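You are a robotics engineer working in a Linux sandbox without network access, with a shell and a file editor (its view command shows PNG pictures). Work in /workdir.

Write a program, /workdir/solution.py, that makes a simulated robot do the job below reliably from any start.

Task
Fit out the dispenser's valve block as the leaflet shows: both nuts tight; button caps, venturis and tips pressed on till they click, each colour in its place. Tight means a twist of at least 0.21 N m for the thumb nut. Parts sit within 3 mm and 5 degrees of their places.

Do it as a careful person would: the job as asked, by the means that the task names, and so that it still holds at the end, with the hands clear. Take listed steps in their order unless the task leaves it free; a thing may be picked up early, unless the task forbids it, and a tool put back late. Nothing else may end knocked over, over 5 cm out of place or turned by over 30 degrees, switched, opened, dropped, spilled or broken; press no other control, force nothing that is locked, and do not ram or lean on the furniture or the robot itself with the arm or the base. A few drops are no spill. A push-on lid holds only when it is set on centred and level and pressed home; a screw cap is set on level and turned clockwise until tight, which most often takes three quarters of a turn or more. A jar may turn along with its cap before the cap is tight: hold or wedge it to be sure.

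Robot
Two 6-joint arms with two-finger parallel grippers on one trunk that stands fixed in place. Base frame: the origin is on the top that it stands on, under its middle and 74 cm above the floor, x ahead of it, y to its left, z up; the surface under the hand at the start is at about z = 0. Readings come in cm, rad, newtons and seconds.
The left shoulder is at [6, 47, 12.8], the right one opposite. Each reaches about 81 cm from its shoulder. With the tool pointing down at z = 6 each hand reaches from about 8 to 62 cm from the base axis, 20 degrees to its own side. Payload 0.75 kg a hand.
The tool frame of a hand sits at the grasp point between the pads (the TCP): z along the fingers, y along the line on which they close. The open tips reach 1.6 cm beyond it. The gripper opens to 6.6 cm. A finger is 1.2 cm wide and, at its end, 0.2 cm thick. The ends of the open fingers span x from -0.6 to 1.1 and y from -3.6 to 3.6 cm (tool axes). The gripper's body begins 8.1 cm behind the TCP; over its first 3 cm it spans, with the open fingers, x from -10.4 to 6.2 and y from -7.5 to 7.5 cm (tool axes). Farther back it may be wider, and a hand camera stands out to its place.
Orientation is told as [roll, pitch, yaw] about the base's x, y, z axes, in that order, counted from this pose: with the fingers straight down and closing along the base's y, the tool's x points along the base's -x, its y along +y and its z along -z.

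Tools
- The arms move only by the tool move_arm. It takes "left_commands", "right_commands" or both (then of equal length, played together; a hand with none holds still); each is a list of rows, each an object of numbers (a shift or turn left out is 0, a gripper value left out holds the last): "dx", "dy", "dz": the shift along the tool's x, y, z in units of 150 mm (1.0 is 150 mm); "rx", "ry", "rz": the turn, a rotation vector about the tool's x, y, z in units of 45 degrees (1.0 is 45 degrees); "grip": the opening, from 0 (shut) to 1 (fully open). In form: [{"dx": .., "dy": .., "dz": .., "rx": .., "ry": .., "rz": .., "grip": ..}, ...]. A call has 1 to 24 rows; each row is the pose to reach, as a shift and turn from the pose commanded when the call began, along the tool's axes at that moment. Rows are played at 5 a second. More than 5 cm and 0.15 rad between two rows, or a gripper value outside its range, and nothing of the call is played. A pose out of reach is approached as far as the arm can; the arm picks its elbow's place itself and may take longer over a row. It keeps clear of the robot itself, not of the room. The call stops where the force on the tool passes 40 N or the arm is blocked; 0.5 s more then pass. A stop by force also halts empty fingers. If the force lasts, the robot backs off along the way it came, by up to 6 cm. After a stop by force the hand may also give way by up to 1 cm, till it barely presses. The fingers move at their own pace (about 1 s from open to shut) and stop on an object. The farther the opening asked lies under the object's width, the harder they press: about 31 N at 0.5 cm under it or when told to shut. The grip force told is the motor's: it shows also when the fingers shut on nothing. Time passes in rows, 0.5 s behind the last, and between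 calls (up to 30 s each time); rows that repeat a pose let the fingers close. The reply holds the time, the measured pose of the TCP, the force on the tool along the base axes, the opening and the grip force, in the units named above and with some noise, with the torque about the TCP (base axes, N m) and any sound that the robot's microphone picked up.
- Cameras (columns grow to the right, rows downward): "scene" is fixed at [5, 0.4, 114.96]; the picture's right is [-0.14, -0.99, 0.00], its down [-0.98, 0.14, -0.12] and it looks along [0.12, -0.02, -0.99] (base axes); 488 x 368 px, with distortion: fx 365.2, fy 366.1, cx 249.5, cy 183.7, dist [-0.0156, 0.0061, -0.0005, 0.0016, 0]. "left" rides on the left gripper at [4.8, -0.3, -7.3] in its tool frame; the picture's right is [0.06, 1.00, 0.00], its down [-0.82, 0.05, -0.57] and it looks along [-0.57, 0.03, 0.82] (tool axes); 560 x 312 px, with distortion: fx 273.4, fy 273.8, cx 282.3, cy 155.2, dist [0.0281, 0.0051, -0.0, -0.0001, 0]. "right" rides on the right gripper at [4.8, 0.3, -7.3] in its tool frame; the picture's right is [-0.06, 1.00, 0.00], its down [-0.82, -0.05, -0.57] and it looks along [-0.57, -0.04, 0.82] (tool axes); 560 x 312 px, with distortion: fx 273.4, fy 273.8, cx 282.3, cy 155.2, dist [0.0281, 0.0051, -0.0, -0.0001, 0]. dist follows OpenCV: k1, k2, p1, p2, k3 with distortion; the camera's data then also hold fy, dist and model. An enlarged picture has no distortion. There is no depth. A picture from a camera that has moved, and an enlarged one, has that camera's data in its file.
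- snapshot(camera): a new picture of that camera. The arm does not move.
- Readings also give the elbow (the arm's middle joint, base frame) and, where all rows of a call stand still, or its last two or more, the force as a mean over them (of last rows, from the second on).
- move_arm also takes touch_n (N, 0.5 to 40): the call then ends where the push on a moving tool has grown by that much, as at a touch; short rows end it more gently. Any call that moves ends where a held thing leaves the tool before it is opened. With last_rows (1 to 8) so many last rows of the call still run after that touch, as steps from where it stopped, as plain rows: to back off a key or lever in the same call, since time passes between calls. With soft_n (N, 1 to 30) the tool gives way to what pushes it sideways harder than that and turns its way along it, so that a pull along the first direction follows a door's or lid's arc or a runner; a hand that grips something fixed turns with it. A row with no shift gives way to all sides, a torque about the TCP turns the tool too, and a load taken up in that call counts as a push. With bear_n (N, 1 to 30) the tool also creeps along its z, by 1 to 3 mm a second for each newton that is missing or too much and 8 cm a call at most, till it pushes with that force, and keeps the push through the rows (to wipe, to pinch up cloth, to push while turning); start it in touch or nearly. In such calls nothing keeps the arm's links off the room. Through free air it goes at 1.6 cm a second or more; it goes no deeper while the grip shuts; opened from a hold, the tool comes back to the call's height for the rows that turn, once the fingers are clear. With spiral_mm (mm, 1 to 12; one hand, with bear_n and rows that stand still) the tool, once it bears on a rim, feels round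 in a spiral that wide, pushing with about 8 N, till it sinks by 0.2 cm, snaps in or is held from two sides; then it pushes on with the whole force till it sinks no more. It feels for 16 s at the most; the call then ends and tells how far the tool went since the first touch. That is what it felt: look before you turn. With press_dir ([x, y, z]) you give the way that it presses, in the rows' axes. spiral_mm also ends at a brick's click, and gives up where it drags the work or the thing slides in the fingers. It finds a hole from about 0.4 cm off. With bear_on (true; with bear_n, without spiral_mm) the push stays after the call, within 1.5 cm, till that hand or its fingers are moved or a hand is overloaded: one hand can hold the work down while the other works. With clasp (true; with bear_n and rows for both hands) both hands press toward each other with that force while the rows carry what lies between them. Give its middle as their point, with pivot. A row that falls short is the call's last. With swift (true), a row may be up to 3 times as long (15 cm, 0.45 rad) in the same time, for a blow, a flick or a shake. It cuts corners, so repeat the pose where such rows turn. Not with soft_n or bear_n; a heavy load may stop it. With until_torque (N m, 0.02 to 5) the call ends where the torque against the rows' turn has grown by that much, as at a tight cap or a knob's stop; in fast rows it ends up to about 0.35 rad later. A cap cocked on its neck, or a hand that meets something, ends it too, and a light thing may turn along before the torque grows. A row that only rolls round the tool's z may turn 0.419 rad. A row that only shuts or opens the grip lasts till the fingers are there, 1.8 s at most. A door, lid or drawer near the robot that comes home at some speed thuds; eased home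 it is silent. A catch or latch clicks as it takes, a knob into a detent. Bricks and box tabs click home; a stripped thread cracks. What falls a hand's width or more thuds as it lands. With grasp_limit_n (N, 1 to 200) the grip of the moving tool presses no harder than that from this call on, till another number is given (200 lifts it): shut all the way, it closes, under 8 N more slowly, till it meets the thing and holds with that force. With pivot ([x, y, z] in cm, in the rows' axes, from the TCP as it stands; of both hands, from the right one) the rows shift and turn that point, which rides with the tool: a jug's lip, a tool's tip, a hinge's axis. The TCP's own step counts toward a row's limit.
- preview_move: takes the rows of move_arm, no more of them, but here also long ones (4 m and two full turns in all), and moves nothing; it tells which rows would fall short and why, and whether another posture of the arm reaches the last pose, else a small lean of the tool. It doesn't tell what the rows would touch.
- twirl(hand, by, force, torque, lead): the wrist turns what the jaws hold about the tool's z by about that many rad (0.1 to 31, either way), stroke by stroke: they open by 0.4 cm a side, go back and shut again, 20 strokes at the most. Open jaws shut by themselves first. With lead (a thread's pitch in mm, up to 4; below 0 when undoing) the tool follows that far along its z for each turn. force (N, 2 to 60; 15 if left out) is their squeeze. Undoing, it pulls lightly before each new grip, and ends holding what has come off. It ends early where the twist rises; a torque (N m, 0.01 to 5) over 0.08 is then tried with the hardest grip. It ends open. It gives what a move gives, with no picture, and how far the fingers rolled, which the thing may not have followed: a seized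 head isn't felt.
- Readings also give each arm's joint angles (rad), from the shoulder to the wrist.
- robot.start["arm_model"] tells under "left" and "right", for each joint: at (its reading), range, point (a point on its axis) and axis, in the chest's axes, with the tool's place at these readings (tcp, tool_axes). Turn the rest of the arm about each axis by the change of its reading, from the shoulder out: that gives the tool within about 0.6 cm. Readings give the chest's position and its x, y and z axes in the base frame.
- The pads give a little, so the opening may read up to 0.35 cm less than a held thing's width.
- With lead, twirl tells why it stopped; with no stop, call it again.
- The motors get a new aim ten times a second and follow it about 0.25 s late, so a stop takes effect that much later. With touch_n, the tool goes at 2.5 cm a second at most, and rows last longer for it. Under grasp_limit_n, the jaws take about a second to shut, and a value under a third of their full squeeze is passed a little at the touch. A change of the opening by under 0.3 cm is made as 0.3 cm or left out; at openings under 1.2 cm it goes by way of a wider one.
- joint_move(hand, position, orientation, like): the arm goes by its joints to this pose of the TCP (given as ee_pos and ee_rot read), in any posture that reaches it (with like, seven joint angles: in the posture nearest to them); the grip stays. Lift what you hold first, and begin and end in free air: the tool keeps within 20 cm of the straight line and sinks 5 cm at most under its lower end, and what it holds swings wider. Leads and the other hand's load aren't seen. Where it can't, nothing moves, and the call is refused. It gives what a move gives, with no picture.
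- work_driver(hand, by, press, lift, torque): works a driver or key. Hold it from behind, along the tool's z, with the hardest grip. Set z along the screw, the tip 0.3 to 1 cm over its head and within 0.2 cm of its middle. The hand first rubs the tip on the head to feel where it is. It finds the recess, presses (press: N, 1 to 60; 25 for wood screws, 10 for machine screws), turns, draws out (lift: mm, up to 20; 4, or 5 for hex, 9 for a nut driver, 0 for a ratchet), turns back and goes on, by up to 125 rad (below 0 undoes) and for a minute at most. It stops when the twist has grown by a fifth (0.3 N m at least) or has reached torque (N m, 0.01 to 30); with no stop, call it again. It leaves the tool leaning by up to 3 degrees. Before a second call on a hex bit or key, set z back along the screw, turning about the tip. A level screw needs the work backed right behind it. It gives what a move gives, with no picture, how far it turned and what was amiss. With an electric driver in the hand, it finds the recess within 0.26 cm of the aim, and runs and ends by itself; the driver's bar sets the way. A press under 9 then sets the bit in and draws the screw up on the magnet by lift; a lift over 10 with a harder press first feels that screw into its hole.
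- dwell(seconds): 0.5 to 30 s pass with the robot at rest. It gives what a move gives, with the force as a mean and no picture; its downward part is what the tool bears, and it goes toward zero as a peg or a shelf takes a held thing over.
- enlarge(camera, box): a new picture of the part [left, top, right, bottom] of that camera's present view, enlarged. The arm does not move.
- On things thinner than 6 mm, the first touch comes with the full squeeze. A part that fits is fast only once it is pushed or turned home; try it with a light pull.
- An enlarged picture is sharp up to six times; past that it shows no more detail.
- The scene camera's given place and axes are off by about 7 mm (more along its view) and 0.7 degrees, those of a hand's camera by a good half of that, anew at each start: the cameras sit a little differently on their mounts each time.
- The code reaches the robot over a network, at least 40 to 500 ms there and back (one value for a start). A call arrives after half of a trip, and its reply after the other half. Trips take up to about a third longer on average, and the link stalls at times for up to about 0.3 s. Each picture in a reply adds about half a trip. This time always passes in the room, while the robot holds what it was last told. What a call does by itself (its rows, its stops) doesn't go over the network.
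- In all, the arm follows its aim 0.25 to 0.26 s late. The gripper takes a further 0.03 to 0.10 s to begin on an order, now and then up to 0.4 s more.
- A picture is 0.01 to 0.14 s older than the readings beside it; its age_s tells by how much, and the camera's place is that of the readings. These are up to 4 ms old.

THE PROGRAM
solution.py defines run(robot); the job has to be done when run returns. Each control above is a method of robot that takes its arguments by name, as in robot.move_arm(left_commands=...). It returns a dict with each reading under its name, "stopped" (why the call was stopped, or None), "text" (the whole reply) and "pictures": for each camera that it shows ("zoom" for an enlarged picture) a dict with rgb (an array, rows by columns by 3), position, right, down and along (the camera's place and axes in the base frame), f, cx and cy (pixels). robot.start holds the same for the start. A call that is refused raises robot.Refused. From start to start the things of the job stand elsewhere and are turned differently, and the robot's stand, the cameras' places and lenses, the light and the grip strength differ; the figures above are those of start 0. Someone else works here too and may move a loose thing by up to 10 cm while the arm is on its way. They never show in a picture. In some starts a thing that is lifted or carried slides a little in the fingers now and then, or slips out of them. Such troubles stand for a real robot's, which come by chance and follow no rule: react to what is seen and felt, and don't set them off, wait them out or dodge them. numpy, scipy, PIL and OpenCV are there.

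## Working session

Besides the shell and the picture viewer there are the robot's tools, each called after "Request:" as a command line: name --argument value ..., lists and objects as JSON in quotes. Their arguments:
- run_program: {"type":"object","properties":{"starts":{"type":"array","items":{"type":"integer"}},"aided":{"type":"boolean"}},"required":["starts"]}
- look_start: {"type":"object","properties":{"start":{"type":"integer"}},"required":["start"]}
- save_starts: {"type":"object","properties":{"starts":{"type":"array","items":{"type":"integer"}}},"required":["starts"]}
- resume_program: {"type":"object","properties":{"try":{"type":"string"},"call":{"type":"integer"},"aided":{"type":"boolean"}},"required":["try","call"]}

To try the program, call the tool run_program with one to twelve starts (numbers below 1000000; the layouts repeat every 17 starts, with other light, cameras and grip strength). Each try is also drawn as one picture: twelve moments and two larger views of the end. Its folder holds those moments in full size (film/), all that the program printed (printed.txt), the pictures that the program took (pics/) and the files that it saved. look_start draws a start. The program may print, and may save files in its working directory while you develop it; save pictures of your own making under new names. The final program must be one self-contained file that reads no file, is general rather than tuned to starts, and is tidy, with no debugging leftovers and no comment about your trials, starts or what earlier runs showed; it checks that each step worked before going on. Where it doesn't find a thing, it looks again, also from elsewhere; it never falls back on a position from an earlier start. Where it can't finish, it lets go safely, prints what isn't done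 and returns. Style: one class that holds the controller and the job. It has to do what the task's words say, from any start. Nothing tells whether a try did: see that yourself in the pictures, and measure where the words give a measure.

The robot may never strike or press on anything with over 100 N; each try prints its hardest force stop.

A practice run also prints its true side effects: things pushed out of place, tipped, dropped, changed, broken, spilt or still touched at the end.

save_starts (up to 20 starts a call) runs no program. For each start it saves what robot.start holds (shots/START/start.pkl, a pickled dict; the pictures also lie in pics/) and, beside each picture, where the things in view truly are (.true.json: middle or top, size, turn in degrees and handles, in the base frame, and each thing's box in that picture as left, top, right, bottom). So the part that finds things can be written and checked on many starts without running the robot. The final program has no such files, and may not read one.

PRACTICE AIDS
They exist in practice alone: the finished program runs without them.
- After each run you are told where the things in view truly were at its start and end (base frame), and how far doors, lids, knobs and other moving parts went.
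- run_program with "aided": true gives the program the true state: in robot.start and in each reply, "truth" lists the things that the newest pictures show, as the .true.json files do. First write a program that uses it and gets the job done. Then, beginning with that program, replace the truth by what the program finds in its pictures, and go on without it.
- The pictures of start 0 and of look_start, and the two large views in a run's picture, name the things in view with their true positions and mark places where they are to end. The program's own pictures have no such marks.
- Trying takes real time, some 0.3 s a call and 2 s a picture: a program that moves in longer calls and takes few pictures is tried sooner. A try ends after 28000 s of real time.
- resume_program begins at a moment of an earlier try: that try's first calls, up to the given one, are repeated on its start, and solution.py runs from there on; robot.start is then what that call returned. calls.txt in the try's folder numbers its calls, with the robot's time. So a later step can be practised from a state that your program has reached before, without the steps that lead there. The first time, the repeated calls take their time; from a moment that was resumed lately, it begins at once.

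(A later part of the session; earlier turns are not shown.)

```bash
cd /workdir; cat dev/parts/30_see.py
```

```text
    # ---------------------------------------------------------------- seeing

    def shoot(self, hand, box=(0, 0) + PICTURE):
        """An undistorted picture, with the readings that belong to it."""
        picture = self.call('enlarge', camera=hand, box=[float(v) for v in box])['pictures']['zoom']
        shot = SimpleNamespace(hand=hand, rgb=picture['rgb'], f=picture['f'], width=self.width(hand),
                               centre=np.array([picture['cx'], picture['cy']]),
                               reading=self.joints(hand) - self.offset[hand])
        return self.develop(shot)

    def zoom(self, hand, point, times=2.0):
        """An enlarged picture round a point."""
        camera = SimpleNamespace(camera=self.tool(hand) @ self.mount[hand], **self.lens[hand])
        half = np.array(PICTURE) / 2 / times
        centre = np.clip(project(camera, [point])[0], half, PICTURE - half)
        return self.shoot(hand, np.r_[centre - half, centre + half])

    def develop(self, shot):
        """Give a picture its true camera pose and mark the pixels that the fingers leave free."""
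        shot.tool = forward(shot.hand, shot.reading + self.offset[shot.hand])
        shot.camera = shot.tool @ self.mount[shot.hand]
        shot.tone = cv2.GaussianBlur(shot.rgb.astype(np.float32), (0, 0), 0.8)
        shot.free = self.past_fingers(shot)
        return shot

    @staticmethod
    def past_fingers(shot):
        mask = np.ones(PICTURE[::-1], np.uint8)
        for side in (1, -1):
            corners = apply(shot.tool, finger(shot.width, side, np.array([1.63, -4.0, -4.8])))
            hull = cv2.convexHull(project(shot, corners).round().astype(np.int32))
            cv2.fillPoly(mask, [hull], 0)
            cv2.polylines(mask, [hull], True, 0, int(shot.f / 60) + 3)
        return mask > 0

    @staticmethod
    def edges(shot, form, frame, others=(), spacing=5):
        """The edge points of a shape that the picture should show: places, pixels and normals."""
        eye = shot.camera[:3, 3]
        local_eye = apply(inverse(frame), [eye])[0]
        local, ways = outline(form, local_eye, spacing * norm(local_eye) / shot.f)
        points = apply(frame, local)
        pixels = project(shot, points)
        seen = ((pixels > 3) & (pixels < np.subtract(PICTURE, 4))).all(1)
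        seen &= apply(inverse(shot.camera), points)[:, 2] > 2
        seen[seen] = shot.free[pixels[seen, 1].astype(int), pixels[seen, 0].astype(int)]
        for body, place in [(form, frame), *others]:
            back = inverse(place)
            seen[seen] = ~hidden(body, apply(back, points[seen]), apply(back, [eye])[0])
        along = project(shot, points[seen] + 0.01 * ways[seen] @ frame[:3, :3].T) - pixels[seen]
        normals = along[:, ::-1] * (1, -1) / (norm(along)[:, None] + 1e-12)
        return points[seen], pixels[seen], normals

    @staticmethod
    def nearest_edge(shot, pixels, normals, scale):
        """How far along each normal the likeliest edge lies, and how clear it is (0 to 1)."""
        reach = int(2 * scale) + 2
        steps = np.arange(-reach - 1, reach + 2)
        strip = 0
        for aside in (-1.5, 0, 1.5):
            at = (pixels + aside * normals[:, ::-1] * (1, -1))[:, None] + normals[:, None] * steps[:, None]
            strip = strip + cv2.remap(shot.tone, at.astype(np.float32), None, cv2.INTER_LINEAR,
                                      borderMode=cv2.BORDER_REPLICATE) / 3
        slope = norm(strip[:, 2:] - strip[:, :-2]) / (strip.mean((1, 2))[:, None] + 20)
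        before, here, after, steps = slope[:, :-2], slope[:, 1:-1], slope[:, 2:], steps[2:-2]
        merit = ((here > before) & (here >= after)) * here / (here + 0.15)
        pick = np.arange(len(slope)), (merit * np.exp(-(steps / scale) ** 2 / 2.9)).argmax(1)
        before, here, after = before[pick], here[pick], after[pick]
        offset = steps[pick[1]] + (before - after) / np.minimum(2 * (before - 2 * here + after), -1e-6)
        found = merit[pick] > 0
        return np.where(found, offset, 0), found * here ** 2 / (here ** 2 + 0.04 ** 2)

    def fit(self, shots, form, frame, spread, axes=None, scales=(5, 3.5, 2.5, 1.7, 1.2, 1), others=()):
        """Move a shape till its edges lie on those of the pictures.  `spread` tells how far it may
        shift along and turn about `axes`; the score is the share of its edges that were found."""
        axes = pose(frame[:3, 3]) if axes is None else axes
        state, prior = np.zeros(6), np.diag(1 / np.square(spread))
        result = SimpleNamespace(frame=frame, score=0.0, count=0, information=prior)
        for scale in scales:
            rows = []
            for shot in shots:
                points, pixels, normals = self.edges(shot, form, result.frame, others)
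                if len(points):
                    seen = apply(inverse(shot.camera), points)
                    pull = np.c_[normals, -(normals * seen[:, :2]).sum(1) / seen[:, 2]]
                    pull = pull * shot.f / seen[:, 2:] @ shot.camera[:3, :3].T @ axes[:3, :3]
                    lever = apply(inverse(axes), points) - state[:3]
                    rows.append(np.c_[pull, np.cross(lever, pull),
                                      np.transpose(self.nearest_edge(shot, pixels, normals, scale))])
            if sum(map(len, rows)) < 12:
                return result
            slopes, offsets, clear = np.split(np.vstack(rows), [6, 7], axis=1)
            step = np.zeros(6)
            for _ in range(6):
                misses = offsets - slopes @ step[:, None]
                weighted = slopes * clear / (1 + (2 * misses / scale) ** 2) ** 2 / scale ** 2
                information = weighted.T @ slopes + prior
                step = np.linalg.solve(information, weighted.T @ offsets[:, 0] - prior @ state)
            state = twist(pose(state[:3] + step[:3], step[3:]) @ pose(turn=state[3:]))
            result = SimpleNamespace(frame=axes @ pose(state[:3], state[3:]) @ inverse(axes) @ frame,
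                                     score=np.mean(clear * (np.abs(misses) < scale)),
                                     count=len(slopes), information=information)
        return result

    @staticmethod
    def from_above(shot, image, corner, size, cell, height):
        """Lay a picture onto a level grid (rows along y, columns along x); unseen cells are 0."""
        grid = pose((*corner, height)) @ np.diag([cell, cell, 1, 1])
        lens = np.array([[shot.f, 0, shot.centre[0]], [0, shot.f, shot.centre[1]], [0, 0, 1]])
        warp = lens @ (inverse(shot.camera) @ grid)[:3, [0, 1, 3]]
        flat = cv2.warpPerspective(np.float32(image), warp, size,
                                   flags=cv2.INTER_LINEAR | cv2.WARP_INVERSE_MAP)
        columns, rows = np.meshgrid(np.arange(size[0]), np.arange(size[1]))
        flat[warp[2, 0] * columns + warp[2, 1] * rows + warp[2, 2] < 2] = 0
        return flat

    def search(self, shots, form, guess, level, span, turns=(0,), rises=(0,)):
        """Likely poses of a large shape, up to `span` from a guess, by the run of its edges."""
        cell, half = 0.15, 150
        slack = int(span / cell)
        corner, size = guess[:2, 3] - (half + slack) * cell, (2 * (half + slack),) * 2
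        field, views = 0, 0
        for shot in shots:
            tone = self.from_above(shot, np.log(shot.tone + 20), corner, size, cell, level)
            free = self.from_above(shot, shot.free, corner, size, cell, level)
            free = (cv2.erode(free, np.ones((5, 5))) > 0.99)[..., None]
            gx, gy = (cv2.Sobel(tone, cv2.CV_32F, *order) / 4 for order in ((1, 0), (0, 1)))
            xx, xy, yy = (cv2.transform(a * b, np.ones((1, 3))) for a, b in ((gx, gx), (gx, gy), (gy, gy)))
            field = field + np.dstack([xx - yy, 2 * xy]) * free / (xx + yy + 0.08 ** 2)[..., None]
            views = views + free
        field = cv2.GaussianBlur(np.float32(field / np.maximum(views, 1)), (0, 0), 1.5)
        eye, found = shots[0].camera[:3, 3] if len(shots) == 1 else guess[:3, 3] + (0, 0, 1000), []
        for turn, rise in itertools.product(turns, rises):
            frame = lifted(guess, rise) @ spin(2, turn)
            local_eye = apply(inverse(frame), [eye])[0]
            local, ways = outline(form, local_eye, 0.4)
            seen = ~hidden(form, local, local_eye)
            flat = [eye[:2] + (points - eye)[:, :2] * (level - eye[2]) / (points - eye)[:, 2:]
                    for points in (apply(frame, local[seen] + k * ways[seen]) for k in (0, 0.01))]
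            angle = 2 * np.arctan2(*(flat[1] - flat[0]).T[::-1])
            cells = np.clip(((flat[0] - guess[:2, 3]) / cell).round().astype(int) + half, 0, 2 * half - 1)
            pattern = np.zeros((2 * half, 2 * half, 2), np.float32)
            pattern[cells[:, 1], cells[:, 0]] = -np.c_[np.cos(angle), np.sin(angle)]
            match = cv2.matchTemplate(field, pattern, cv2.TM_CCORR)
            for _ in range(3):
                _, best, _, at = cv2.minMaxLoc(match)
                found.append((best, pose((*(np.array(at) - slack) * cell, 0)) @ frame))
                cv2.circle(match, at, int(2 / cell), 0, -1)
        return [frame for _, frame in sorted(found, key=lambda item: -item[0])]

    # ---------------------------------------------------------------- calibration

    def find_block(self, shot, guess, span, turns=(0,), rises=(0,), tries=2):
        """The block's pose as this picture alone gives it."""
        guesses = self.search([shot], BLOCK, guess, BLOCK_HEIGHT + 1, span, turns, rises)[:tries]
        fits = [self.fit([shot], BLOCK, frame, (3, 3, 3, 0.1, 0.1, 0.1), scales=(6, 4, 3, 2, 1.5, 1, 1))
                for frame in guesses]
        return max(fits, key=lambda found: (found.score - 0.5) * found.count)

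    def note(self, shot, found):
        """Keep a sighting of the block: its pose in the camera's frame and how sure that is."""
        lever = np.eye(6)
        lever[:3, 3:] = np.cross(np.eye(3), shot.camera[:3, 3] - found.frame[:3, 3]).T
        doubt = lever @ np.linalg.inv(found.information) @ lever.T * 2
        doubt += np.diag(np.square([0.03, 0.03, 0.03, 0.001, 0.001, 0.001]))
        self.sightings.append((shot.hand, shot.reading, inverse(found.frame) @ shot.camera,
                               np.linalg.inv(np.linalg.cholesky(doubt))))

    def calibrate(self):
        """Joint offsets, camera mounts and the block's pose that explain all sightings best."""
        def unpack(x):
            return (pose((x[0], x[1], x[2]), (0, 0, x[3])), dict(zip(SIDE, x[4:16].reshape(2, 6))),
                    {hand: self.given[hand] @ pose(*part)
                     for hand, part in zip(SIDE, x[16:].reshape(2, 2, 3))})

        def misses(x):
            block, offset, mount = unpack(x)
            out = [(x - usual) / spread]
            for hand in {sighting[0] for sighting in self.sightings}:
                readings, seen, whiten = map(np.array, zip(*[
                    sighting[1:] for sighting in self.sightings if sighting[0] == hand]))
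                seen, meant = block @ seen, forward(hand, readings + offset[hand]) @ mount[hand]
                miss = np.c_[(meant - seen)[:, :3, 3], twist(meant @ inverse(seen))[:, 3:]]
                miss = np.einsum('nij,nj->ni', whiten, miss)
                out.append((miss / (1 + (norm(miss)[:, None] / 6) ** 2) ** 0.25).ravel())
            return np.concatenate(out)

        usual = np.r_[self.block[:2, 3], BLOCK_HEIGHT, twist(self.block)[5], np.zeros(24)]
        spread = np.r_[50, 50, 0.1, 1, [0.012, 0.012, 0.012, 0.04, 0.04, 0.04] * 2,
                       [0.4, 0.4, 0.4, 0.007, 0.007, 0.007] * 2]
        self.block, self.offset, self.mount = unpack(least_squares(misses, usual, x_scale=spread).x)

    def sight_block(self, hand, view, guess, *search, least=0.65):
        """Look for the block from a tool pose, and learn from what shows."""
        if view is None or not self.travel(hand, view.tool, exact=True):
            return None
        shot = self.shoot(hand)
        found = self.find_block(shot, guess, *search)
        return (shot, found) if found.score > least and found.count > 200 else None

    def locate_block(self):
        """Look over the middle of the table till the block shows."""
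        for hand, place in (('right', (26, 0)), ('right', (18, -6)), ('left', (24, 8)),
                            ('right', (34, -10)), ('left', (34, 12))):
            self.make_way(hand)
            view = self.vantage(hand, np.array([*place, 4.0]), 32, lengthwise=(0, 1, 0))
            seen = self.sight_block(hand, view, pose((*place, BLOCK_HEIGHT)), 18,
                                    np.arange(-0.42, 0.43, 0.06), (-1.2, 0, 1.2), 8)
            if seen:
                self.block = pose((*seen[1].frame[:2, 3], BLOCK_HEIGHT), (0, 0, twist(seen[1].frame)[5]))
                return True
        return False

    def learn(self, hand):
        """Look at the block from many sides, to learn where it is and how this arm truly stands."""
        side, count = SIDE[hand], 0
        self.make_way(hand)
        views = ((0, 31, 0, None), (0, 33, 0.2, 0), (4, 22, 0.25, -0.4), (6, 19, 0.3, -1), (6, 17, 0.4, -2),
                 (2, 18, 0.7, -1.4), (-4, 19, 0.6, -1.3), (8, 17, 0.7, -0.3), (9, 17, 0.4, 0.7),
                 (9, 18, 0.3, 2.0), (10, 17, 0.5, 3.1), (9, 15, 0.05, 0.5))
        for along, distance, slant, bearing in views:
            if count and distance > 30:
                continue
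            point = apply(self.block, [(-2, along * side, 1)])[0]
            view = self.vantage(hand, point, distance, slant, bearing and bearing * side,
                                None if count else self.block[:3, 1])
            search = (((9, (-0.06, 0, 0.06), (-1.2, 0, 1.2), 8), (3, (-0.05, 0, 0.05), (-0.7, 0.7), 3), (2,))
                      [min(count, 1) + (count > 4)])
            seen = self.sight_block(hand, view, self.block, *search)
            if seen:
                self.note(*seen)
                self.calibrate()
                self.balance(self.develop(seen[0]))
                count += 1
        return count >= 6

    def sweep(self, hand, cells, distance, slant):
        """Pictures from above that between them show these points of the table."""
        shots, left = [], np.ones(len(cells), bool)
        near = norm(cells[:, None] - cells[None]) < distance / 2.9
        while left.any():
            self.make_way(hand)
            way = norm(cells - self.tool(hand)[:3, 3])
            best = np.argmax(np.where(left, (near & left).sum(1) - 0.25 * way, -np.inf))
            view = self.vantage(hand, cells[near[best] & left].mean(0), distance, slant)
            left[best] = False
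            if view and self.travel(hand, view.tool, True, OPEN):
                shots.append(self.shoot(hand))
                left &= ~self.shows(shots[-1], cells)
            else:
                left &= ~near[best]
        return shots

    def shows(self, shot, points):
        """Which of these points lie well inside a picture, seen steeply and past the block."""
        eye = shot.camera[:3, 3]
        inside = cv2.erode(shot.free.astype(np.uint8), np.ones((31, 31)), borderValue=0)
        column, row = cell_of(project(shot, points))
        steep = norm((points - eye)[:, :2]) < 1.0 * eye[2]
        local = apply(inverse(self.block), np.vstack([points, eye]))
        return (inside[row, column] > 0) & steep & ~hidden(BLOCK, local[:-1], local[-1])

    def make_way(self, hand):
        """Take the other arm to its own side."""
        other = OTHER[hand]
        if norm(self.tool(other)[:3, 3] - PARK[other][:3, 3]) > 3:
            self.travel(other, PARK[other])
```

```bash
cd /workdir; cat dev/parts/40_find.py
```

```text
    # ---------------------------------------------------------------- finding the parts

    def balance(self, shot):
        """Take the block's top as grey, for this camera's colours."""
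        spots = [(x, y, 0) for x in (-8, -5.3, -1.6, 4.4) for y in (-13, -6.6, 0, 6.6, 13)]
        column, row = cell_of(project(shot, apply(self.block, spots)))
        samples = shot.tone[row, column]
        self.greys[shot.hand] += list(samples[shot.free[row, column] & (samples.max(1) < 245)])

    @staticmethod
    def covered(shot, solids):
        """The pixels that these obstacles take up."""
        groups = []
        for body in solids:
            points = np.maximum(surface(body), (-np.inf, -np.inf, 0))
            groups.append(project(shot, points[apply(inverse(shot.camera), points)[:, 2] > 1]))
        return fill(np.zeros(PICTURE[::-1], np.uint8), groups) > 0

    def sort_pixels(self, shot):
        """Mark the pixels that look onto the table or a board, and those of each colour."""
        grey = np.median([sample / sample.mean() for sample in self.greys[shot.hand]], 0)
        hue, saturation, value = cv2.split(cv2.cvtColor(np.float32(shot.tone / grey), cv2.COLOR_RGB2HSV))
        boards = [crate(frame, BOARD_BODY) for frame in self.boards]
        wood = self.covered(shot, [solid(lifted(body.frame, body.half[2]), body.half * (1, 1, 0))
                                   for body in boards])
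        shot.open = shot.free & ~self.covered(shot, self.scenery() + bodies(self.those('loose', 'plate')))
        table = shot.open & ~self.covered(shot, boards)
        ratio = np.ones_like(shot.tone)
        for region in (table, shot.open & wood):
            if region.sum() > 50:
                usual = np.median(shot.tone[region], 0) + 1
                like = np.float32(region & (np.abs(np.log((shot.tone + 1) / usual)).max(2) < 0.35))
                window = (int(6 * shot.f / shot.camera[2, 3]),) * 2
                ground = ((cv2.blur(shot.tone * like[..., None], window) + 0.05 * usual)
                          / (cv2.blur(like, window)[..., None] + 0.05))
                ratio[region] = (shot.tone / ground)[region]
        warmth = np.clip(ratio[..., 0] / (ratio[..., 2] + 1e-3), 1, 1.3)
        shot.plain = table | shot.open & wood
        shot.masks, scale = {}, shot.f / shot.camera[2, 3]
        near_wood = cv2.dilate(np.uint8(self.covered(shot, boards)), disc(0.35 * scale)) > 0
        for colour, (centre, spread, least, most) in HUES.items():
            off = np.abs((hue - centre + 180) % 360 - 180)
            core = (off < spread) & (saturation > least) & (saturation <= most) & (value * saturation > 12)
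            rim = (off < spread + 5) & (saturation > (0.4 if colour == 'blue' else 0.6 * least))
            rim &= ~(near_wood & (np.abs(hue - 32) < 14)) & (value * saturation > 10)
            core = cv2.morphologyEx(np.uint8(core), cv2.MORPH_OPEN, disc(0.12 * scale))
            shot.masks[colour] = (core | cv2.dilate(core, disc(0.5 * scale)) & rim) > 0
        shot.masks['rings'] = (np.abs((hue + 180) % 360 - 183) < 16) & (saturation > 0.2)
        shot.masks['pale'] = (ratio.max(2) > 1.2) & (saturation < 0.24) & (ratio.min(2) > 0.9)
        shot.masks['black'] = (np.where(wood, ratio[..., 0], ratio[..., 2] / warmth ** 1.5) < 0.5) & (
            value * saturation < 0.3 * value + 5)

    def evidence(self, shot, colour):
        """1 where a part of this colour shows, -1 where none does, 0 where none could."""
        if not hasattr(shot, 'masks'):
            self.sort_pixels(shot)
            shot.evidence = {}
        if colour not in shot.evidence:
            scale = shot.f / shot.camera[2, 3]
            mask = np.uint8(shot.masks[colour] & (shot.open if colour in HUES else shot.plain))
            mask = cv2.morphologyEx(mask, cv2.MORPH_OPEN, disc(0.08 * scale))
            if colour == 'black':
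                mask |= cv2.dilate(mask, disc(1.1 * scale)) & shot.masks['rings'] & shot.plain
            mask = cv2.morphologyEx(mask, cv2.MORPH_CLOSE, disc(0.2 * scale))
            for contour in cv2.findContours(mask, cv2.RETR_LIST, cv2.CHAIN_APPROX_SIMPLE)[0]:
                if cv2.contourArea(contour) < 9 * scale ** 2:
                    cv2.fillPoly(mask, [contour], 1)
            shot.evidence[colour] = np.float32(np.where(mask, 1, -1.0 * shot.plain))
        return shot.evidence[colour]

    def match(self, shot, part, frame, reach):
        """Slide a part's silhouette over the evidence by up to `reach` pixels.  Gives its pose, how
        well the picture agrees with it (up to 1), and the share of it that could show."""
        groups = hulls(shot, FACES[part.kind], frame)
        size = np.ptp(groups.reshape(-1, 2), axis=0)
        if size.max() > 600:
            return frame, 0.0, 0.0
        border = 0.12 * size.min() + 2
        low = np.floor(groups.min((0, 1)) - border - 1).astype(int)
        width, height = (size + 2 * border + 4).astype(int)
        inside = fill(np.zeros((height, width), np.uint8), groups - low)
        around = cv2.dilate(inside, disc(border)) - inside
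        move = np.float32([[1, 0, reach - low[0]], [0, 1, reach - low[1]]])
        patch = cv2.warpAffine(self.evidence(shot, part.colour), move, (width + 2 * reach, height + 2 * reach))
        gain = cv2.matchTemplate(patch, np.float32(inside) - 0.3 * np.float32(around), cv2.TM_CCORR)
        column, row = cv2.minMaxLoc(gain)[3]
        patch = patch[row:row + height, column:column + width]
        hit, miss = ((patch == sign)[inside > 0].sum() for sign in (1, -1))
        spill, shown = (patch == 1)[around > 0].sum(), (hit + miss) / (inside.sum() + 1)
        centre = middle(part.kind, frame)
        pixel = project(shot, [centre])[0] + (column - reach, row - reach)
        frame = pose(on_level(shot, pixel, centre[2]) - centre) @ frame
        return frame, hit / (hit + miss + spill + 1) * self.marked(shot, part.kind, frame), shown

    @staticmethod
    def marked(shot, kind, frame):
        """1 if a venturi's red rings or a nut's brass bush show where they should, down to 0.5."""
        if kind not in MARKS:
            return 1.0
        points = np.vstack([circle(*ring) for ring in MARKS[kind]])
        points = points[~hidden(FORMS[kind], points, apply(inverse(frame), [shot.camera[:3, 3]])[0])]
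        column, row = cell_of(project(shot, apply(frame, points)))
        red, _, blue = shot.tone[row, column][shot.free[row, column]].T
        return 0.5 + min(np.mean(red > 1.3 * blue + 8), 0.5) if len(red) > 3 else 0.75

    def levels(self, place, doubt=0.7):
        """The heights of what may lie under a place."""
        gap = gaps(np.r_[place[:2], -0.5], [crate(frame, np.multiply(BOARD_BODY, (1, 1, 0)) + [[0, 0, -9], [0, 0, 9]])
                                            for frame in self.boards])
        return [0.0] * bool(gap > -doubt) + [BOARD_BODY[1][2]] * bool(gap < doubt)

    def explain(self, shot, part, pixel, reach):
        """The resting poses in which a part might explain a blob, each with its merit."""
        found = []
        for level in (0.0, BOARD_BODY[1][2]):
            place = on_level(shot, pixel, level + 1) - (0, 0, 1)
            if level in self.levels(place, 1.2):
                for tilt, odds in zip((0, np.pi / 2, np.pi), STANCES[part.kind]):
                    for heading in np.arange(24 if tilt == np.pi / 2 else odds > 0) * np.pi / 12:
                        frame = resting(part.kind, place, tilt, heading)
                        frame, agreement, shown = self.match(shot, part, frame, reach)
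                        found.append((agreement * odds * shown ** 0.3, frame))
        return found

    def spot(self, shot, near=None, within=5.0):
        """The loose parts that a picture shows, if asked only those near a place."""
        found = []
        for colour in ('pale', 'black', *HUES):
            _, _, stats, centres = cv2.connectedComponentsWithStats(np.uint8(self.evidence(shot, colour) > 0))
            for (*_, width, height, area), pixel in zip(stats[1:], centres[1:]):
                place = on_level(shot, pixel, 1.0)
                ray = place - shot.camera[:3, 3]
                scale = shot.f / (ray @ shot.camera[:3, 2])
                if (not 1.0 < area / scale ** 2 < 45 or norm(ray[:2]) > -1.6 * ray[2] or not self.on_bench(place)
                        or near is not None and norm((place - near)[:2]) > within):
                    continue
                reach = int(max(0.6 * scale, (max(width, height) - 4 * scale) / 2))
                parts = [new_part(kind, colour) for kind in COLOURS if colour in COLOURS[kind]]
                for part in parts:
                    part.merit, part.frame = max(self.explain(shot, part, pixel, reach),
                                                 key=lambda item: item[0], default=(0, None))
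                found.append(max(parts, key=lambda part: part.merit))
        return [part for part in found if part.merit > 0.55]

    def on_bench(self, place):
        x, y, _ = apply(inverse(self.block), [place])[0]
        return place[0] > -4 and x < BENCH[0] - 2.5 and abs(y) < BENCH[1] - 2

    def gather(self, shots):
        """The loose parts that these pictures agree on, the surest first."""
        found = [part for shot in shots for part in self.spot(shot)]
        for part in found:
            votes = np.array([self.match(shot, part, part.frame, 3)[1:] for shot in shots
                              if norm((shot.camera - part.frame)[:2, 3]) < 1.6 * shot.camera[2, 3]] + [(0, 0)])
            part.merit = (votes[:, 0] @ votes[:, 1] ** 2 + 0.1 * part.merit) / (votes[:, 1] @ votes[:, 1] + 0.2)
            part.merit *= likelihood(part.kind, part.frame)
        kept = []
        for part in sorted(found, key=lambda part: -part.merit):
            if part.merit > 0.45 and gaps(centre_of(part), bodies(kept)) > 0.6 * RADIUS[part.kind]:
                kept.append(part)
        return kept

    def find_large(self, shots, form, guess, level):
        """The pose of a board, the plate or the leaflet, looked for round a guess."""
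        shots = [shot for shot in shots if self.shows(shot, apply(guess, np.outer((-12, 0, 12), (0, 1, 0)))).any()]
        guesses = self.search(shots, form, guess, level, 12, np.arange(-0.4, 0.41, 0.04))[:4] if shots else []
        fits = [self.fit(shots, form, frame, (2, 2, 0.05, 0.003, 0.003, 0.1), scales=(5, 3.5, 2.5, 2))
                for frame in guesses]
        best = max(fits, key=lambda found: found.score, default=None)
        return best.frame if best and best.score > 0.7 and best.count > 80 else None

    def find_fixtures(self, shots):
        """Look in these pictures for whichever of the boards, the leaflet and the plate is not known."""
        def beside(*place):
            return self.block @ pose(np.subtract(place, (0, 0, BLOCK_HEIGHT)))

        for side in SIDE.values():
            guess = beside(5.6, 32.4 * side, 0)
            if all(norm(frame[:3, 3] - guess[:3, 3]) > 20 for frame in self.boards):
                frame = self.find_large(shots, BOARD, guess, BOARD_BODY[1][2])
                self.boards += [] if frame is None else [frame]
        if self.leaflet is None:
            self.leaflet = self.find_large(shots, LEAFLET, beside(23, 0, 0), 0)
        for level in (REST_HEIGHT, 0):
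            if not self.those('loose', 'plate') + self.those('seated', 'plate'):
                frame = self.find_large(shots, PLATE, beside(13.5, 0, level), level + LENGTH['plate'])
                self.parts += [] if frame is None else [new_part('plate', 'slate', frame, 1.0)]
                self.rests = frame if self.rests is None and level else self.rests

    def table_cells(self, hand):
        """Points all over this arm's half of the bench."""
        cells = np.array([(x, y * SIDE[hand], 1.0) for x in np.arange(0, 67, 3) for y in np.arange(0, 62, 3)])
        easel = crate(self.block, ((24, -20, -5), (60, 20, 0)))
        return cells[(gaps(cells, self.scenery() + [easel]) > 0.5) & [self.on_bench(cell) for cell in cells]]

    def survey(self, distance=32, slant=0.1, place=(0, 0), radius=np.inf):
        """Look over the bench, or the part of it round a place, for all that stands and lies there."""
        shots = []
        for hand in sorted(SIDE, key=lambda hand: -abs(self.tool(hand)[1, 3] - PARK[hand][1, 3])):
            cells = self.table_cells(hand)
            shots += self.sweep(hand, cells[norm(cells[:, :2] - place[:2]) < radius], distance, slant)
        self.find_fixtures(shots)
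        self.revise(shots)
```

```bash
cd /workdir; cat dev/parts/45_close.py dev/parts/50_plan.py
```

```text
    # ---------------------------------------------------------------- looking closely

    def occluders(self, without=None):
        """The shapes that may hide something, each with its pose."""
        parts = [part for part in self.those('seated') + self.those('loose') if part is not without]
        return ([(BLOCK, self.block)] + [(BOARD, frame) for frame in self.boards]
                + [(FORMS[part.kind], part.frame) for part in parts])

    def close_ups(self, hand, part, frame):
        """A whole picture and, of a small part, an enlarged one."""
        shots = [self.shoot(hand)]
        return shots if part.kind == 'plate' else shots + [self.zoom(hand, middle(part.kind, frame), 1.7)]

    @staticmethod
    def pixels(shot, length):
        """About how many pixels a length on the table takes up."""
        return int(length * shot.f / shot.camera[2, 3])

    def settle(self, shots, part, frame, rises=(0, 0.3, -0.3)):
        """Refine the pose of a part that rests on something, whose height may be a little off."""
        best = None
        for rise in rises:
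            found = self.fit(shots, FORMS[part.kind], lifted(frame, rise), (0.5, 0.5, 0.08, 0.01, 0.01, 0.2),
                             pose(middle(part.kind, frame)), (8, 6, 4, 3, 2, 1.5), self.occluders(part))
            best = found if best is None or found.score > best.score + 0.05 else best
            if best.score > 0.82:
                break
        return best

    @staticmethod
    def wrong_way_round(shot, frame):
        """Whether the end of a cap that faces the camera belies its pose: only one end has a bore."""
        eye = apply(inverse(frame), [shot.camera[:3, 3]])[0]
        end = LENGTH['cap'] * (eye[2] > 0)
        if abs(eye[2] - end) < 0.35 * norm(eye - (0, 0, end)):
            return False
        tones = [np.median(shot.tone[tuple(cell_of(project(shot, apply(frame, circle(r, end))))[::-1])].max(1))
                 for r in (0.22, 0.7)]
        return (tones[0] < 0.8 * tones[1]) == (end > 0)

    def guesses(self, shot, part):
        """Poses from which to look for a part: as it is thought to be, and as else it might rest."""
        frames, found = [part.frame], []
        if part.kind != 'plate' and centre_of(part)[2] < BLOCK_HEIGHT:
            found = self.explain(shot, part, project(shot, [centre_of(part)])[0], self.pixels(shot, 0.8))
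        for merit, frame in sorted(found, key=lambda item: -item[0]):
            if merit > 0.7 * max(item[0] for item in found) and len(frames) < 4 and not any(
                    abs(frame[:3, 2] @ other[:3, 2]) > 0.9
                    and norm(middle(part.kind, frame) - middle(part.kind, other)) < 0.5 for other in frames):
                frames.append(frame)
        frames += [flipped(part.kind, frame) for frame in frames]
        return [turned(part.kind, frame, angle) for frame in frames if likelihood(part.kind, frame)
                for angle in ((0, 0.15, -0.15) if lies(frame) else (0, 0.26, -0.26) if part.kind == 'nut' else (0,))]

    def identify(self, shots, part, least=0.68):
        """Refine the pose of a loose part, whichever way it rests; False if it doesn't show there."""
        boards, best, frame = [crate(frame, BOARD_BODY) for frame in self.boards], 0, None
        for guess in self.guesses(shots[0], part):
            found = self.settle(shots, part, guess, (0,))
            merit = found.score * self.marked(shots[0], part.kind, found.frame)
            if (merit > best and found.score > least and found.count > 25
                    and gaps(apply(found.frame, skin(part.kind)), boards).min() > -0.5):
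                best, frame = merit, found.frame
        if frame is None:
            return False
        if part.kind == 'cap' and self.wrong_way_round(shots[-1], frame):
            frame = self.settle(shots, part, flipped('cap', frame)).frame
        part.frame = frame
        return True

    def revise(self, shots):
        """Bring what is known of the small loose parts into line with new pictures."""
        for part in self.those('loose'):
            votes = [self.match(shot, part, part.frame, self.pixels(shot, 0.8))
                     for shot in shots if part.kind != 'plate' and self.shows(shot, [centre_of(part)])[0]]
            frame, part.agreement, _ = max((vote for vote in votes if vote[2] > 0.7), key=lambda vote: vote[1],
                                           default=(part.frame, np.inf, 0))
            if part.agreement < 0.35:
                part.state = 'gone'
            elif norm((frame - part.frame)[:3, 3]) > 0.3:
                part.frame, part.examined = frame, False
        for new in self.gather(shots):
            rivals = [part for part in self.those('loose')
                      if gaps(centre_of(new), bodies([part])) < 0.6 * RADIUS[new.kind]]
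            if (any(self.shows(shot, [centre_of(new)])[0] for shot in shots)
                    and all(getattr(part, 'agreement', np.inf) < new.merit - 0.05 for part in rivals)):
                for part in rivals:
                    part.state, new.doubts = 'gone', part.doubts
                self.parts.append(new)

    def viewpoint(self, part):
        """The hand and the vantage for a close look at a part.  Caps and nuts are seen at a slant, to
        tell which way up they are; a lying cap is seen from one end."""
        point, axis = centre_of(part), part.frame[:3, 2]
        if part.kind == 'plate':
            views = [(0.1, None, part.frame[:3, 0])]
        elif part.kind == 'cap' and lies(part.frame):
            views = [(0.8, np.arctan2(way[1], way[0])) for way in (axis, -axis)]
        else:
            views = [(0.55 if part.kind in ('cap', 'nut') and not lies(part.frame) else 0.25,)]
        options, others = [], self.obstacles(part)
        for hand, farther in itertools.product(sorted(SIDE, key=lambda hand: norm(point - SHOULDER[hand])), (0, 4, 9)):
            if all(cost > 1 for cost, _, _ in options):
                distance = (27 if part.kind == 'plate' else 14) + farther
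                found = [self.vantage(hand, point, distance, *view, past=others) for view in views]
                options += [(view.cost + 0.1 * farther, hand, view.tool) for view in found if view]
        return min(options, key=lambda option: option[0], default=(0, None, None))[1:]

    def examine(self, part):
        """Look at a loose part and its neighbours from near by, each time from elsewhere.  What doesn't
        show is doubted, and where the part has gone from its place the bench round it is searched."""
        point, (hand, tool) = centre_of(part), self.viewpoint(part)
        part.doubts += 1
        if hand:
            self.make_way(hand)
            if not self.travel(hand, tool, True, OPEN):
                part.doubts -= 0.7
                return
            self.tried[hand].append(tool)
            shots = self.close_ups(hand, part, part.frame)
            self.revise(shots[:1])
            for near in self.those('loose'):
                away = norm((centre_of(near) - point)[:2])
                if near.kind == part.kind and away < 1.5:
                    near.examined = self.identify(shots, near, 0.68 if part.doubts < 2 else 0.6)
                    near.doubts = 0 if near.examined else part.doubts
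                elif near.kind != 'plate' and away < 9 and self.shows(shots[0], [centre_of(near)])[0]:
                    if not near.examined and not self.identify(shots[:1], near, 0.6) and near.merit < 0.7:
                        near.state = 'gone'
        for near in self.those('loose'):
            near.state = 'gone' if near.doubts > 1 + (near.merit > 0.7) else 'loose'
        if part.state == 'gone' and self.lacking(part.kind, part.colour):
            self.survey(place=point, radius=13)

    def lacking(self, kind, colour):
        """Whether fewer such parts are known for sure than the job needs."""
        known = [part for part in self.parts if part.state != 'gone' and part.merit > 0.6
                 and (part.kind, part.colour) == (kind, colour)]
        return len(known) < COLOURS[kind].count(colour)

    def look_in_hand(self, hand):
        """See how the held part sits between the fingers; the pictures, or None if it doesn't show.
        It is taken to sit much as before, unless it clearly fits better as having slid or turned."""
        part = self.held[hand]
        shots = self.close_ups(hand, part, self.tool(hand) @ part.in_hand)
        tool, eye, before = shots[0].tool, shots[0].camera[:3, 3], shots[0].tool @ part.in_hand
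        pads = tool @ pose((PAD_X, 0, HOLDS[part.kind][1]))
        sight = pads @ spin(1, np.arctan2(*-apply(inverse(pads), [eye])[0, [0, 2]]))
        roll = 0.3 if part.kind == 'nut' else 0.02

        def attempt(shift, turn, depth, play):
            frame = sight @ pose((shift, 0, 0), (0, turn, 0)) @ inverse(sight) @ before
            return self.fit(shots, FORMS[part.kind], frame, (0.3, 0.1, depth, 0.02, play, roll), sight,
                            (12, 8, 6, 4, 3, 2, 1.5))

        best = attempt(0, 0, 0.05, 0.02)
        bar = best.score + 0.05
        for shift, turn in ((0, 0), (0.45, 0), (-0.45, 0), (0, 0.25), (0, -0.25), (0, 0.5), (0, -0.5), (0, 1), (0, -1)):
            if best.score < 0.8:
                found = attempt(shift, turn, 0.3, 0.15)
                if found.score > bar + 0.25 * abs(turn) * (found.score < 0.8):
                    best, bar = found, found.score + 0.02
        if best.score < 0.5:
            return None
        across, _, depth = (middle(part.kind, best.frame) - middle(part.kind, before)) @ sight[:3, :3]
        slid = abs(depth) > 0.4 or abs(across) > 0.2 or part.kind == 'plate'
        ray = middle(part.kind, best.frame) - eye
        part.in_hand = inverse(tool) @ pose(-depth * ray / norm(ray) * (not slid)) @ best.frame
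        return shots

    def block_here(self, shot):
        """The block's pose as this picture shows it."""
        part = self.held[shot.hand]
        others = self.occluders()[1:] + ([(FORMS[part.kind], shot.tool @ part.in_hand)] if part else [])
        found = self.fit([shot], BLOCK, self.block, (0.2, 0.2, 0.1, 0.004, 0.004, 0.004), pose(shot.tool[:3, 3]),
                         (6, 4, 3, 2, 1.5, 1), others)
        return found.frame if found.score > 0.45 else self.block

    # ---------------------------------------------------------------- planning

    def seat(self, kind, index):
        """The pose of a part when it is in its place."""
        if kind == 'plate':
            return self.block @ pose((STUDS[0][0], 0, STUD[1][1]))
        if kind == 'nut':
            return self.block @ pose((*STUDS[index], STUD[1][1] + PLATE_BODY[1][2]))
        if kind == 'cap':
            return self.block @ pose((0, COLUMNS[index], STEM[3][1]))
        x, _, _, top = SOCKETS[kind]
        return self.block @ pose((x, COLUMNS[index], top - ENTRY[kind]))

    def ease(self, hand, part, frames, holds, spans, solids, slack, berth=2.3):
        """For each pose of a part and each grip: the cost and the best tool pose, of all turns about
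        the part's axis.  The fingers stand `slack` wider than the part."""
        turns = np.radians(np.arange(0, 1 if part.kind == 'plate' else 360, 15))
        tools = np.array(frames)[:, None, None] @ spin(2, turns) @ holds[:, None]
        lean, skew = np.arccos(np.clip(-tools[..., 2, 2], -1, 1)), np.abs(tools[..., 2, 1])
        cost = np.where((lean < 0.93) & (skew < 0.4), lean ** 2 + 4 * skew ** 2, np.inf)
        able = np.isfinite(cost)
        cost[able] += sum(self.strain(hand, lifted(tools[able], rise), spans[0] + slack, berth)
                          for rise in (0, 1.5))
        cost += (np.abs(holds[:, 2, 1]) > 0.5)[:, None] + 0.3 * np.abs(np.sin(4 * turns)) * (part.kind == 'nut')
        for span in np.unique(spans):
            able = np.isfinite(cost) & (spans == span)[:, None]
            width = min(span + slack, OPEN)
            cost[able] += np.where(self.room(tools[able], width, solids, most=0.2) > 0.06, 0, np.inf)
            able &= np.isfinite(cost)
            cost[able] += 8 * (0.7 - self.room(lifted(tools[able], 0.6), width, solids, most=0.7)) ** 2
        turning = np.abs(backward(hand, tools[np.isfinite(cost)]) - self.joints(hand))
        cost[np.isfinite(cost)] += 0.05 * turning.max(1, initial=0)
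        best = cost.argmin(2)[..., None]
        return np.take_along_axis(cost, best, 2)[..., 0], np.take_along_axis(tools, best[..., None, None], 2)[:, :, 0]

    def free_places(self, solids, towards):
        """A few places on the table with much room round them, on the way to a point."""
        cells = np.array([(x, y, 0.6) for x in np.arange(12, 54, 2) for y in np.arange(-36, 37, 2)])
        merit = gaps(cells, solids, 7.0) - 0.04 * norm(cells - towards)
        places = []
        while len(places) < 5 and merit.max() > 1.5:
            places.append(cells[merit.argmax()] * (1, 1, 0))
            merit[norm(cells - places[-1]) < 10] = 0
        return places

    def way_out(self, tools, width, solids, slants):
        """For each tool pose: the clearest straight way up, of these slants, and how much room it lacks."""
        ways = np.multiply.outer(np.sin(slants), np.cross(tools[:, :3, 1], (0, 0, 1)))
        ways[..., 2] = np.cos(slants)[:, None]
        shifts = [ways * HOVER / 2] + [ways * HOVER + (0, 0, rise) for rise in (0, 1.5, 3)]
        room = self.room(pose(shifts) @ tools, width, solids, most=0.6)
        lack = np.where(room.min(0) > 0.06, ((0.6 - room) ** 2).sum(0), np.inf) + 0.1 * np.abs(slants)[:, None]
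        return ways[lack.argmin(0), np.arange(len(tools))], lack.min(0)

    def ways_to_take(self, hand, part, holds, spans, solids):
        """The best way to take a part in each grip.  In a tight place the fingers open less or reach less
        deep; at the edge of the arm's reach they meet a lying part askew and turn it as they shut."""
        takes = [SimpleNamespace(cost=np.inf) for _ in holds]
        slants = np.array([0, 0.35, -0.35, 0.7, -0.7])[:5 if centre_of(part)[2] < BLOCK_HEIGHT else 1]
        shallow = pose((0, 0, max(HOLDS[part.kind][1] - 1.3, -0.3)))
        for extra, slack, back, turn in TAKES:
            if extra > min(take.cost for take in takes) + 0.6 or turn and not lies(part.frame):
                break
            costs, tools = (rows[0] for rows in self.ease(hand, part, [turned(part.kind, part.frame, turn)],
                                                          holds @ shallow if back else holds, spans, solids, slack, -0.5))
            for span in np.unique(spans[np.isfinite(costs)]):
                able, opening = np.flatnonzero(np.isfinite(costs) & (spans == span)), min(span + slack, OPEN)
                for k, way, lack in zip(able, *self.way_out(tools[able], opening, solids, slants)):
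                    take = SimpleNamespace(cost=costs[k] + 4 * lack + extra, tool=tools[k], opening=opening, way=way,
                                           turn=turn, span=span)
                    takes[k] = min(takes[k], take, key=lambda take: take.cost)
        return takes

    def stops(self, part, solids, towards):
        """Poses in which a part may be put down on its way."""
        if part.kind == 'plate':
            return [self.rests] if self.rests is not None else [part.frame]
        ways = [(0, 0)] + [(np.pi / 2, k * np.pi / 4) for k in range(8) if part.frame[2, 2] < 0.7]
        return [resting(part.kind, place, *way) for place in self.free_places(solids, towards) for way in ways]

    def plan(self, part, seating=True):
        """The next move of a part: to a seat, or to a place on the table from which that is easier."""
        holds, spans = grips(part.kind)
        solids, places = self.obstacles(part), self.open_places(part.kind, part.colour)
        if part.state == 'held':
            holds, spans = np.concatenate([[inverse(part.in_hand)], holds]), np.r_[part.span, spans]
            start = {hand: [SimpleNamespace(cost=np.inf if k else 0) for k in range(len(holds))]
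                     for hand in SIDE if self.held[hand] is part}
        else:
            start = {hand: self.ways_to_take(hand, part, holds, spans, solids) for hand in SIDE}
        slope = np.arccos(-holds[:, 2, 2].clip(-1, 1))
        fitting = np.where(slope < (0.08 if part.kind == 'nut' else 0.72), 0.5 * slope ** 2, np.inf)
        seats = [self.seat(part.kind, place) for place in places]
        ends = {hand: self.ease(hand, part, seats, holds, spans, solids, SLACKS[1]) for hand in SIDE}
        end = {hand: (ends[hand][0] + fitting).min(0) for hand in SIDE}

        def cheapest(hand, costs, frames, tools, places):
            costs = costs + [take.cost for take in start[hand]]
            row, k = np.unravel_index(costs.argmin(), costs.shape)
            return SimpleNamespace(hand=hand, cost=costs[row, k], take=start[hand][k], goal=frames[row],
                                   put=tools[row, k], place=places[row] if places else None)

        moves = [cheapest(hand, ends[hand][0] + fitting, seats, ends[hand][1], places) for hand in start if seating]
        ideal = min(end[hand].min() for hand in SIDE)
        if all(move.cost >= ideal + DETOUR + 0.7 for move in moves) and not (
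                part.kind == 'plate' and part.state == 'loose'):
            frames = self.stops(part, solids, np.mean(seats, 0)[:3, 3])
            stops = {hand: self.ease(hand, part, frames, holds, spans, solids, SLACKS[0]) for hand in SIDE}
            onward = np.full(len(frames), 30.0)
            for _ in range(3):
                after = {hand: np.minimum(end[hand], DETOUR + (stops[hand][0] + onward[:, None]).min(0))
                         for hand in SIDE}
                onward = np.minimum.reduce([onward] + [(stops[hand][0] + after[hand]).min(1) for hand in SIDE])
            moves += [cheapest(hand, DETOUR + stops[hand][0] + onward[:, None], frames, stops[hand][1], None)
                      for hand in start]
        return min((move for move in moves if np.isfinite(move.cost)), key=lambda move: move.cost, default=None)

    def open_places(self, kind, colour=None):
        return [place for place, wanted in enumerate(COLOURS[kind])
                if (kind, place) not in self.done and colour in (None, wanted)]

    def within_reach(self, part, solids):
        """Whether either hand could take a part that lay among these obstacles."""
        return any(np.isfinite(take.cost) for hand in SIDE
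                   for take in self.ways_to_take(hand, part, *grips(part.kind), solids))
```

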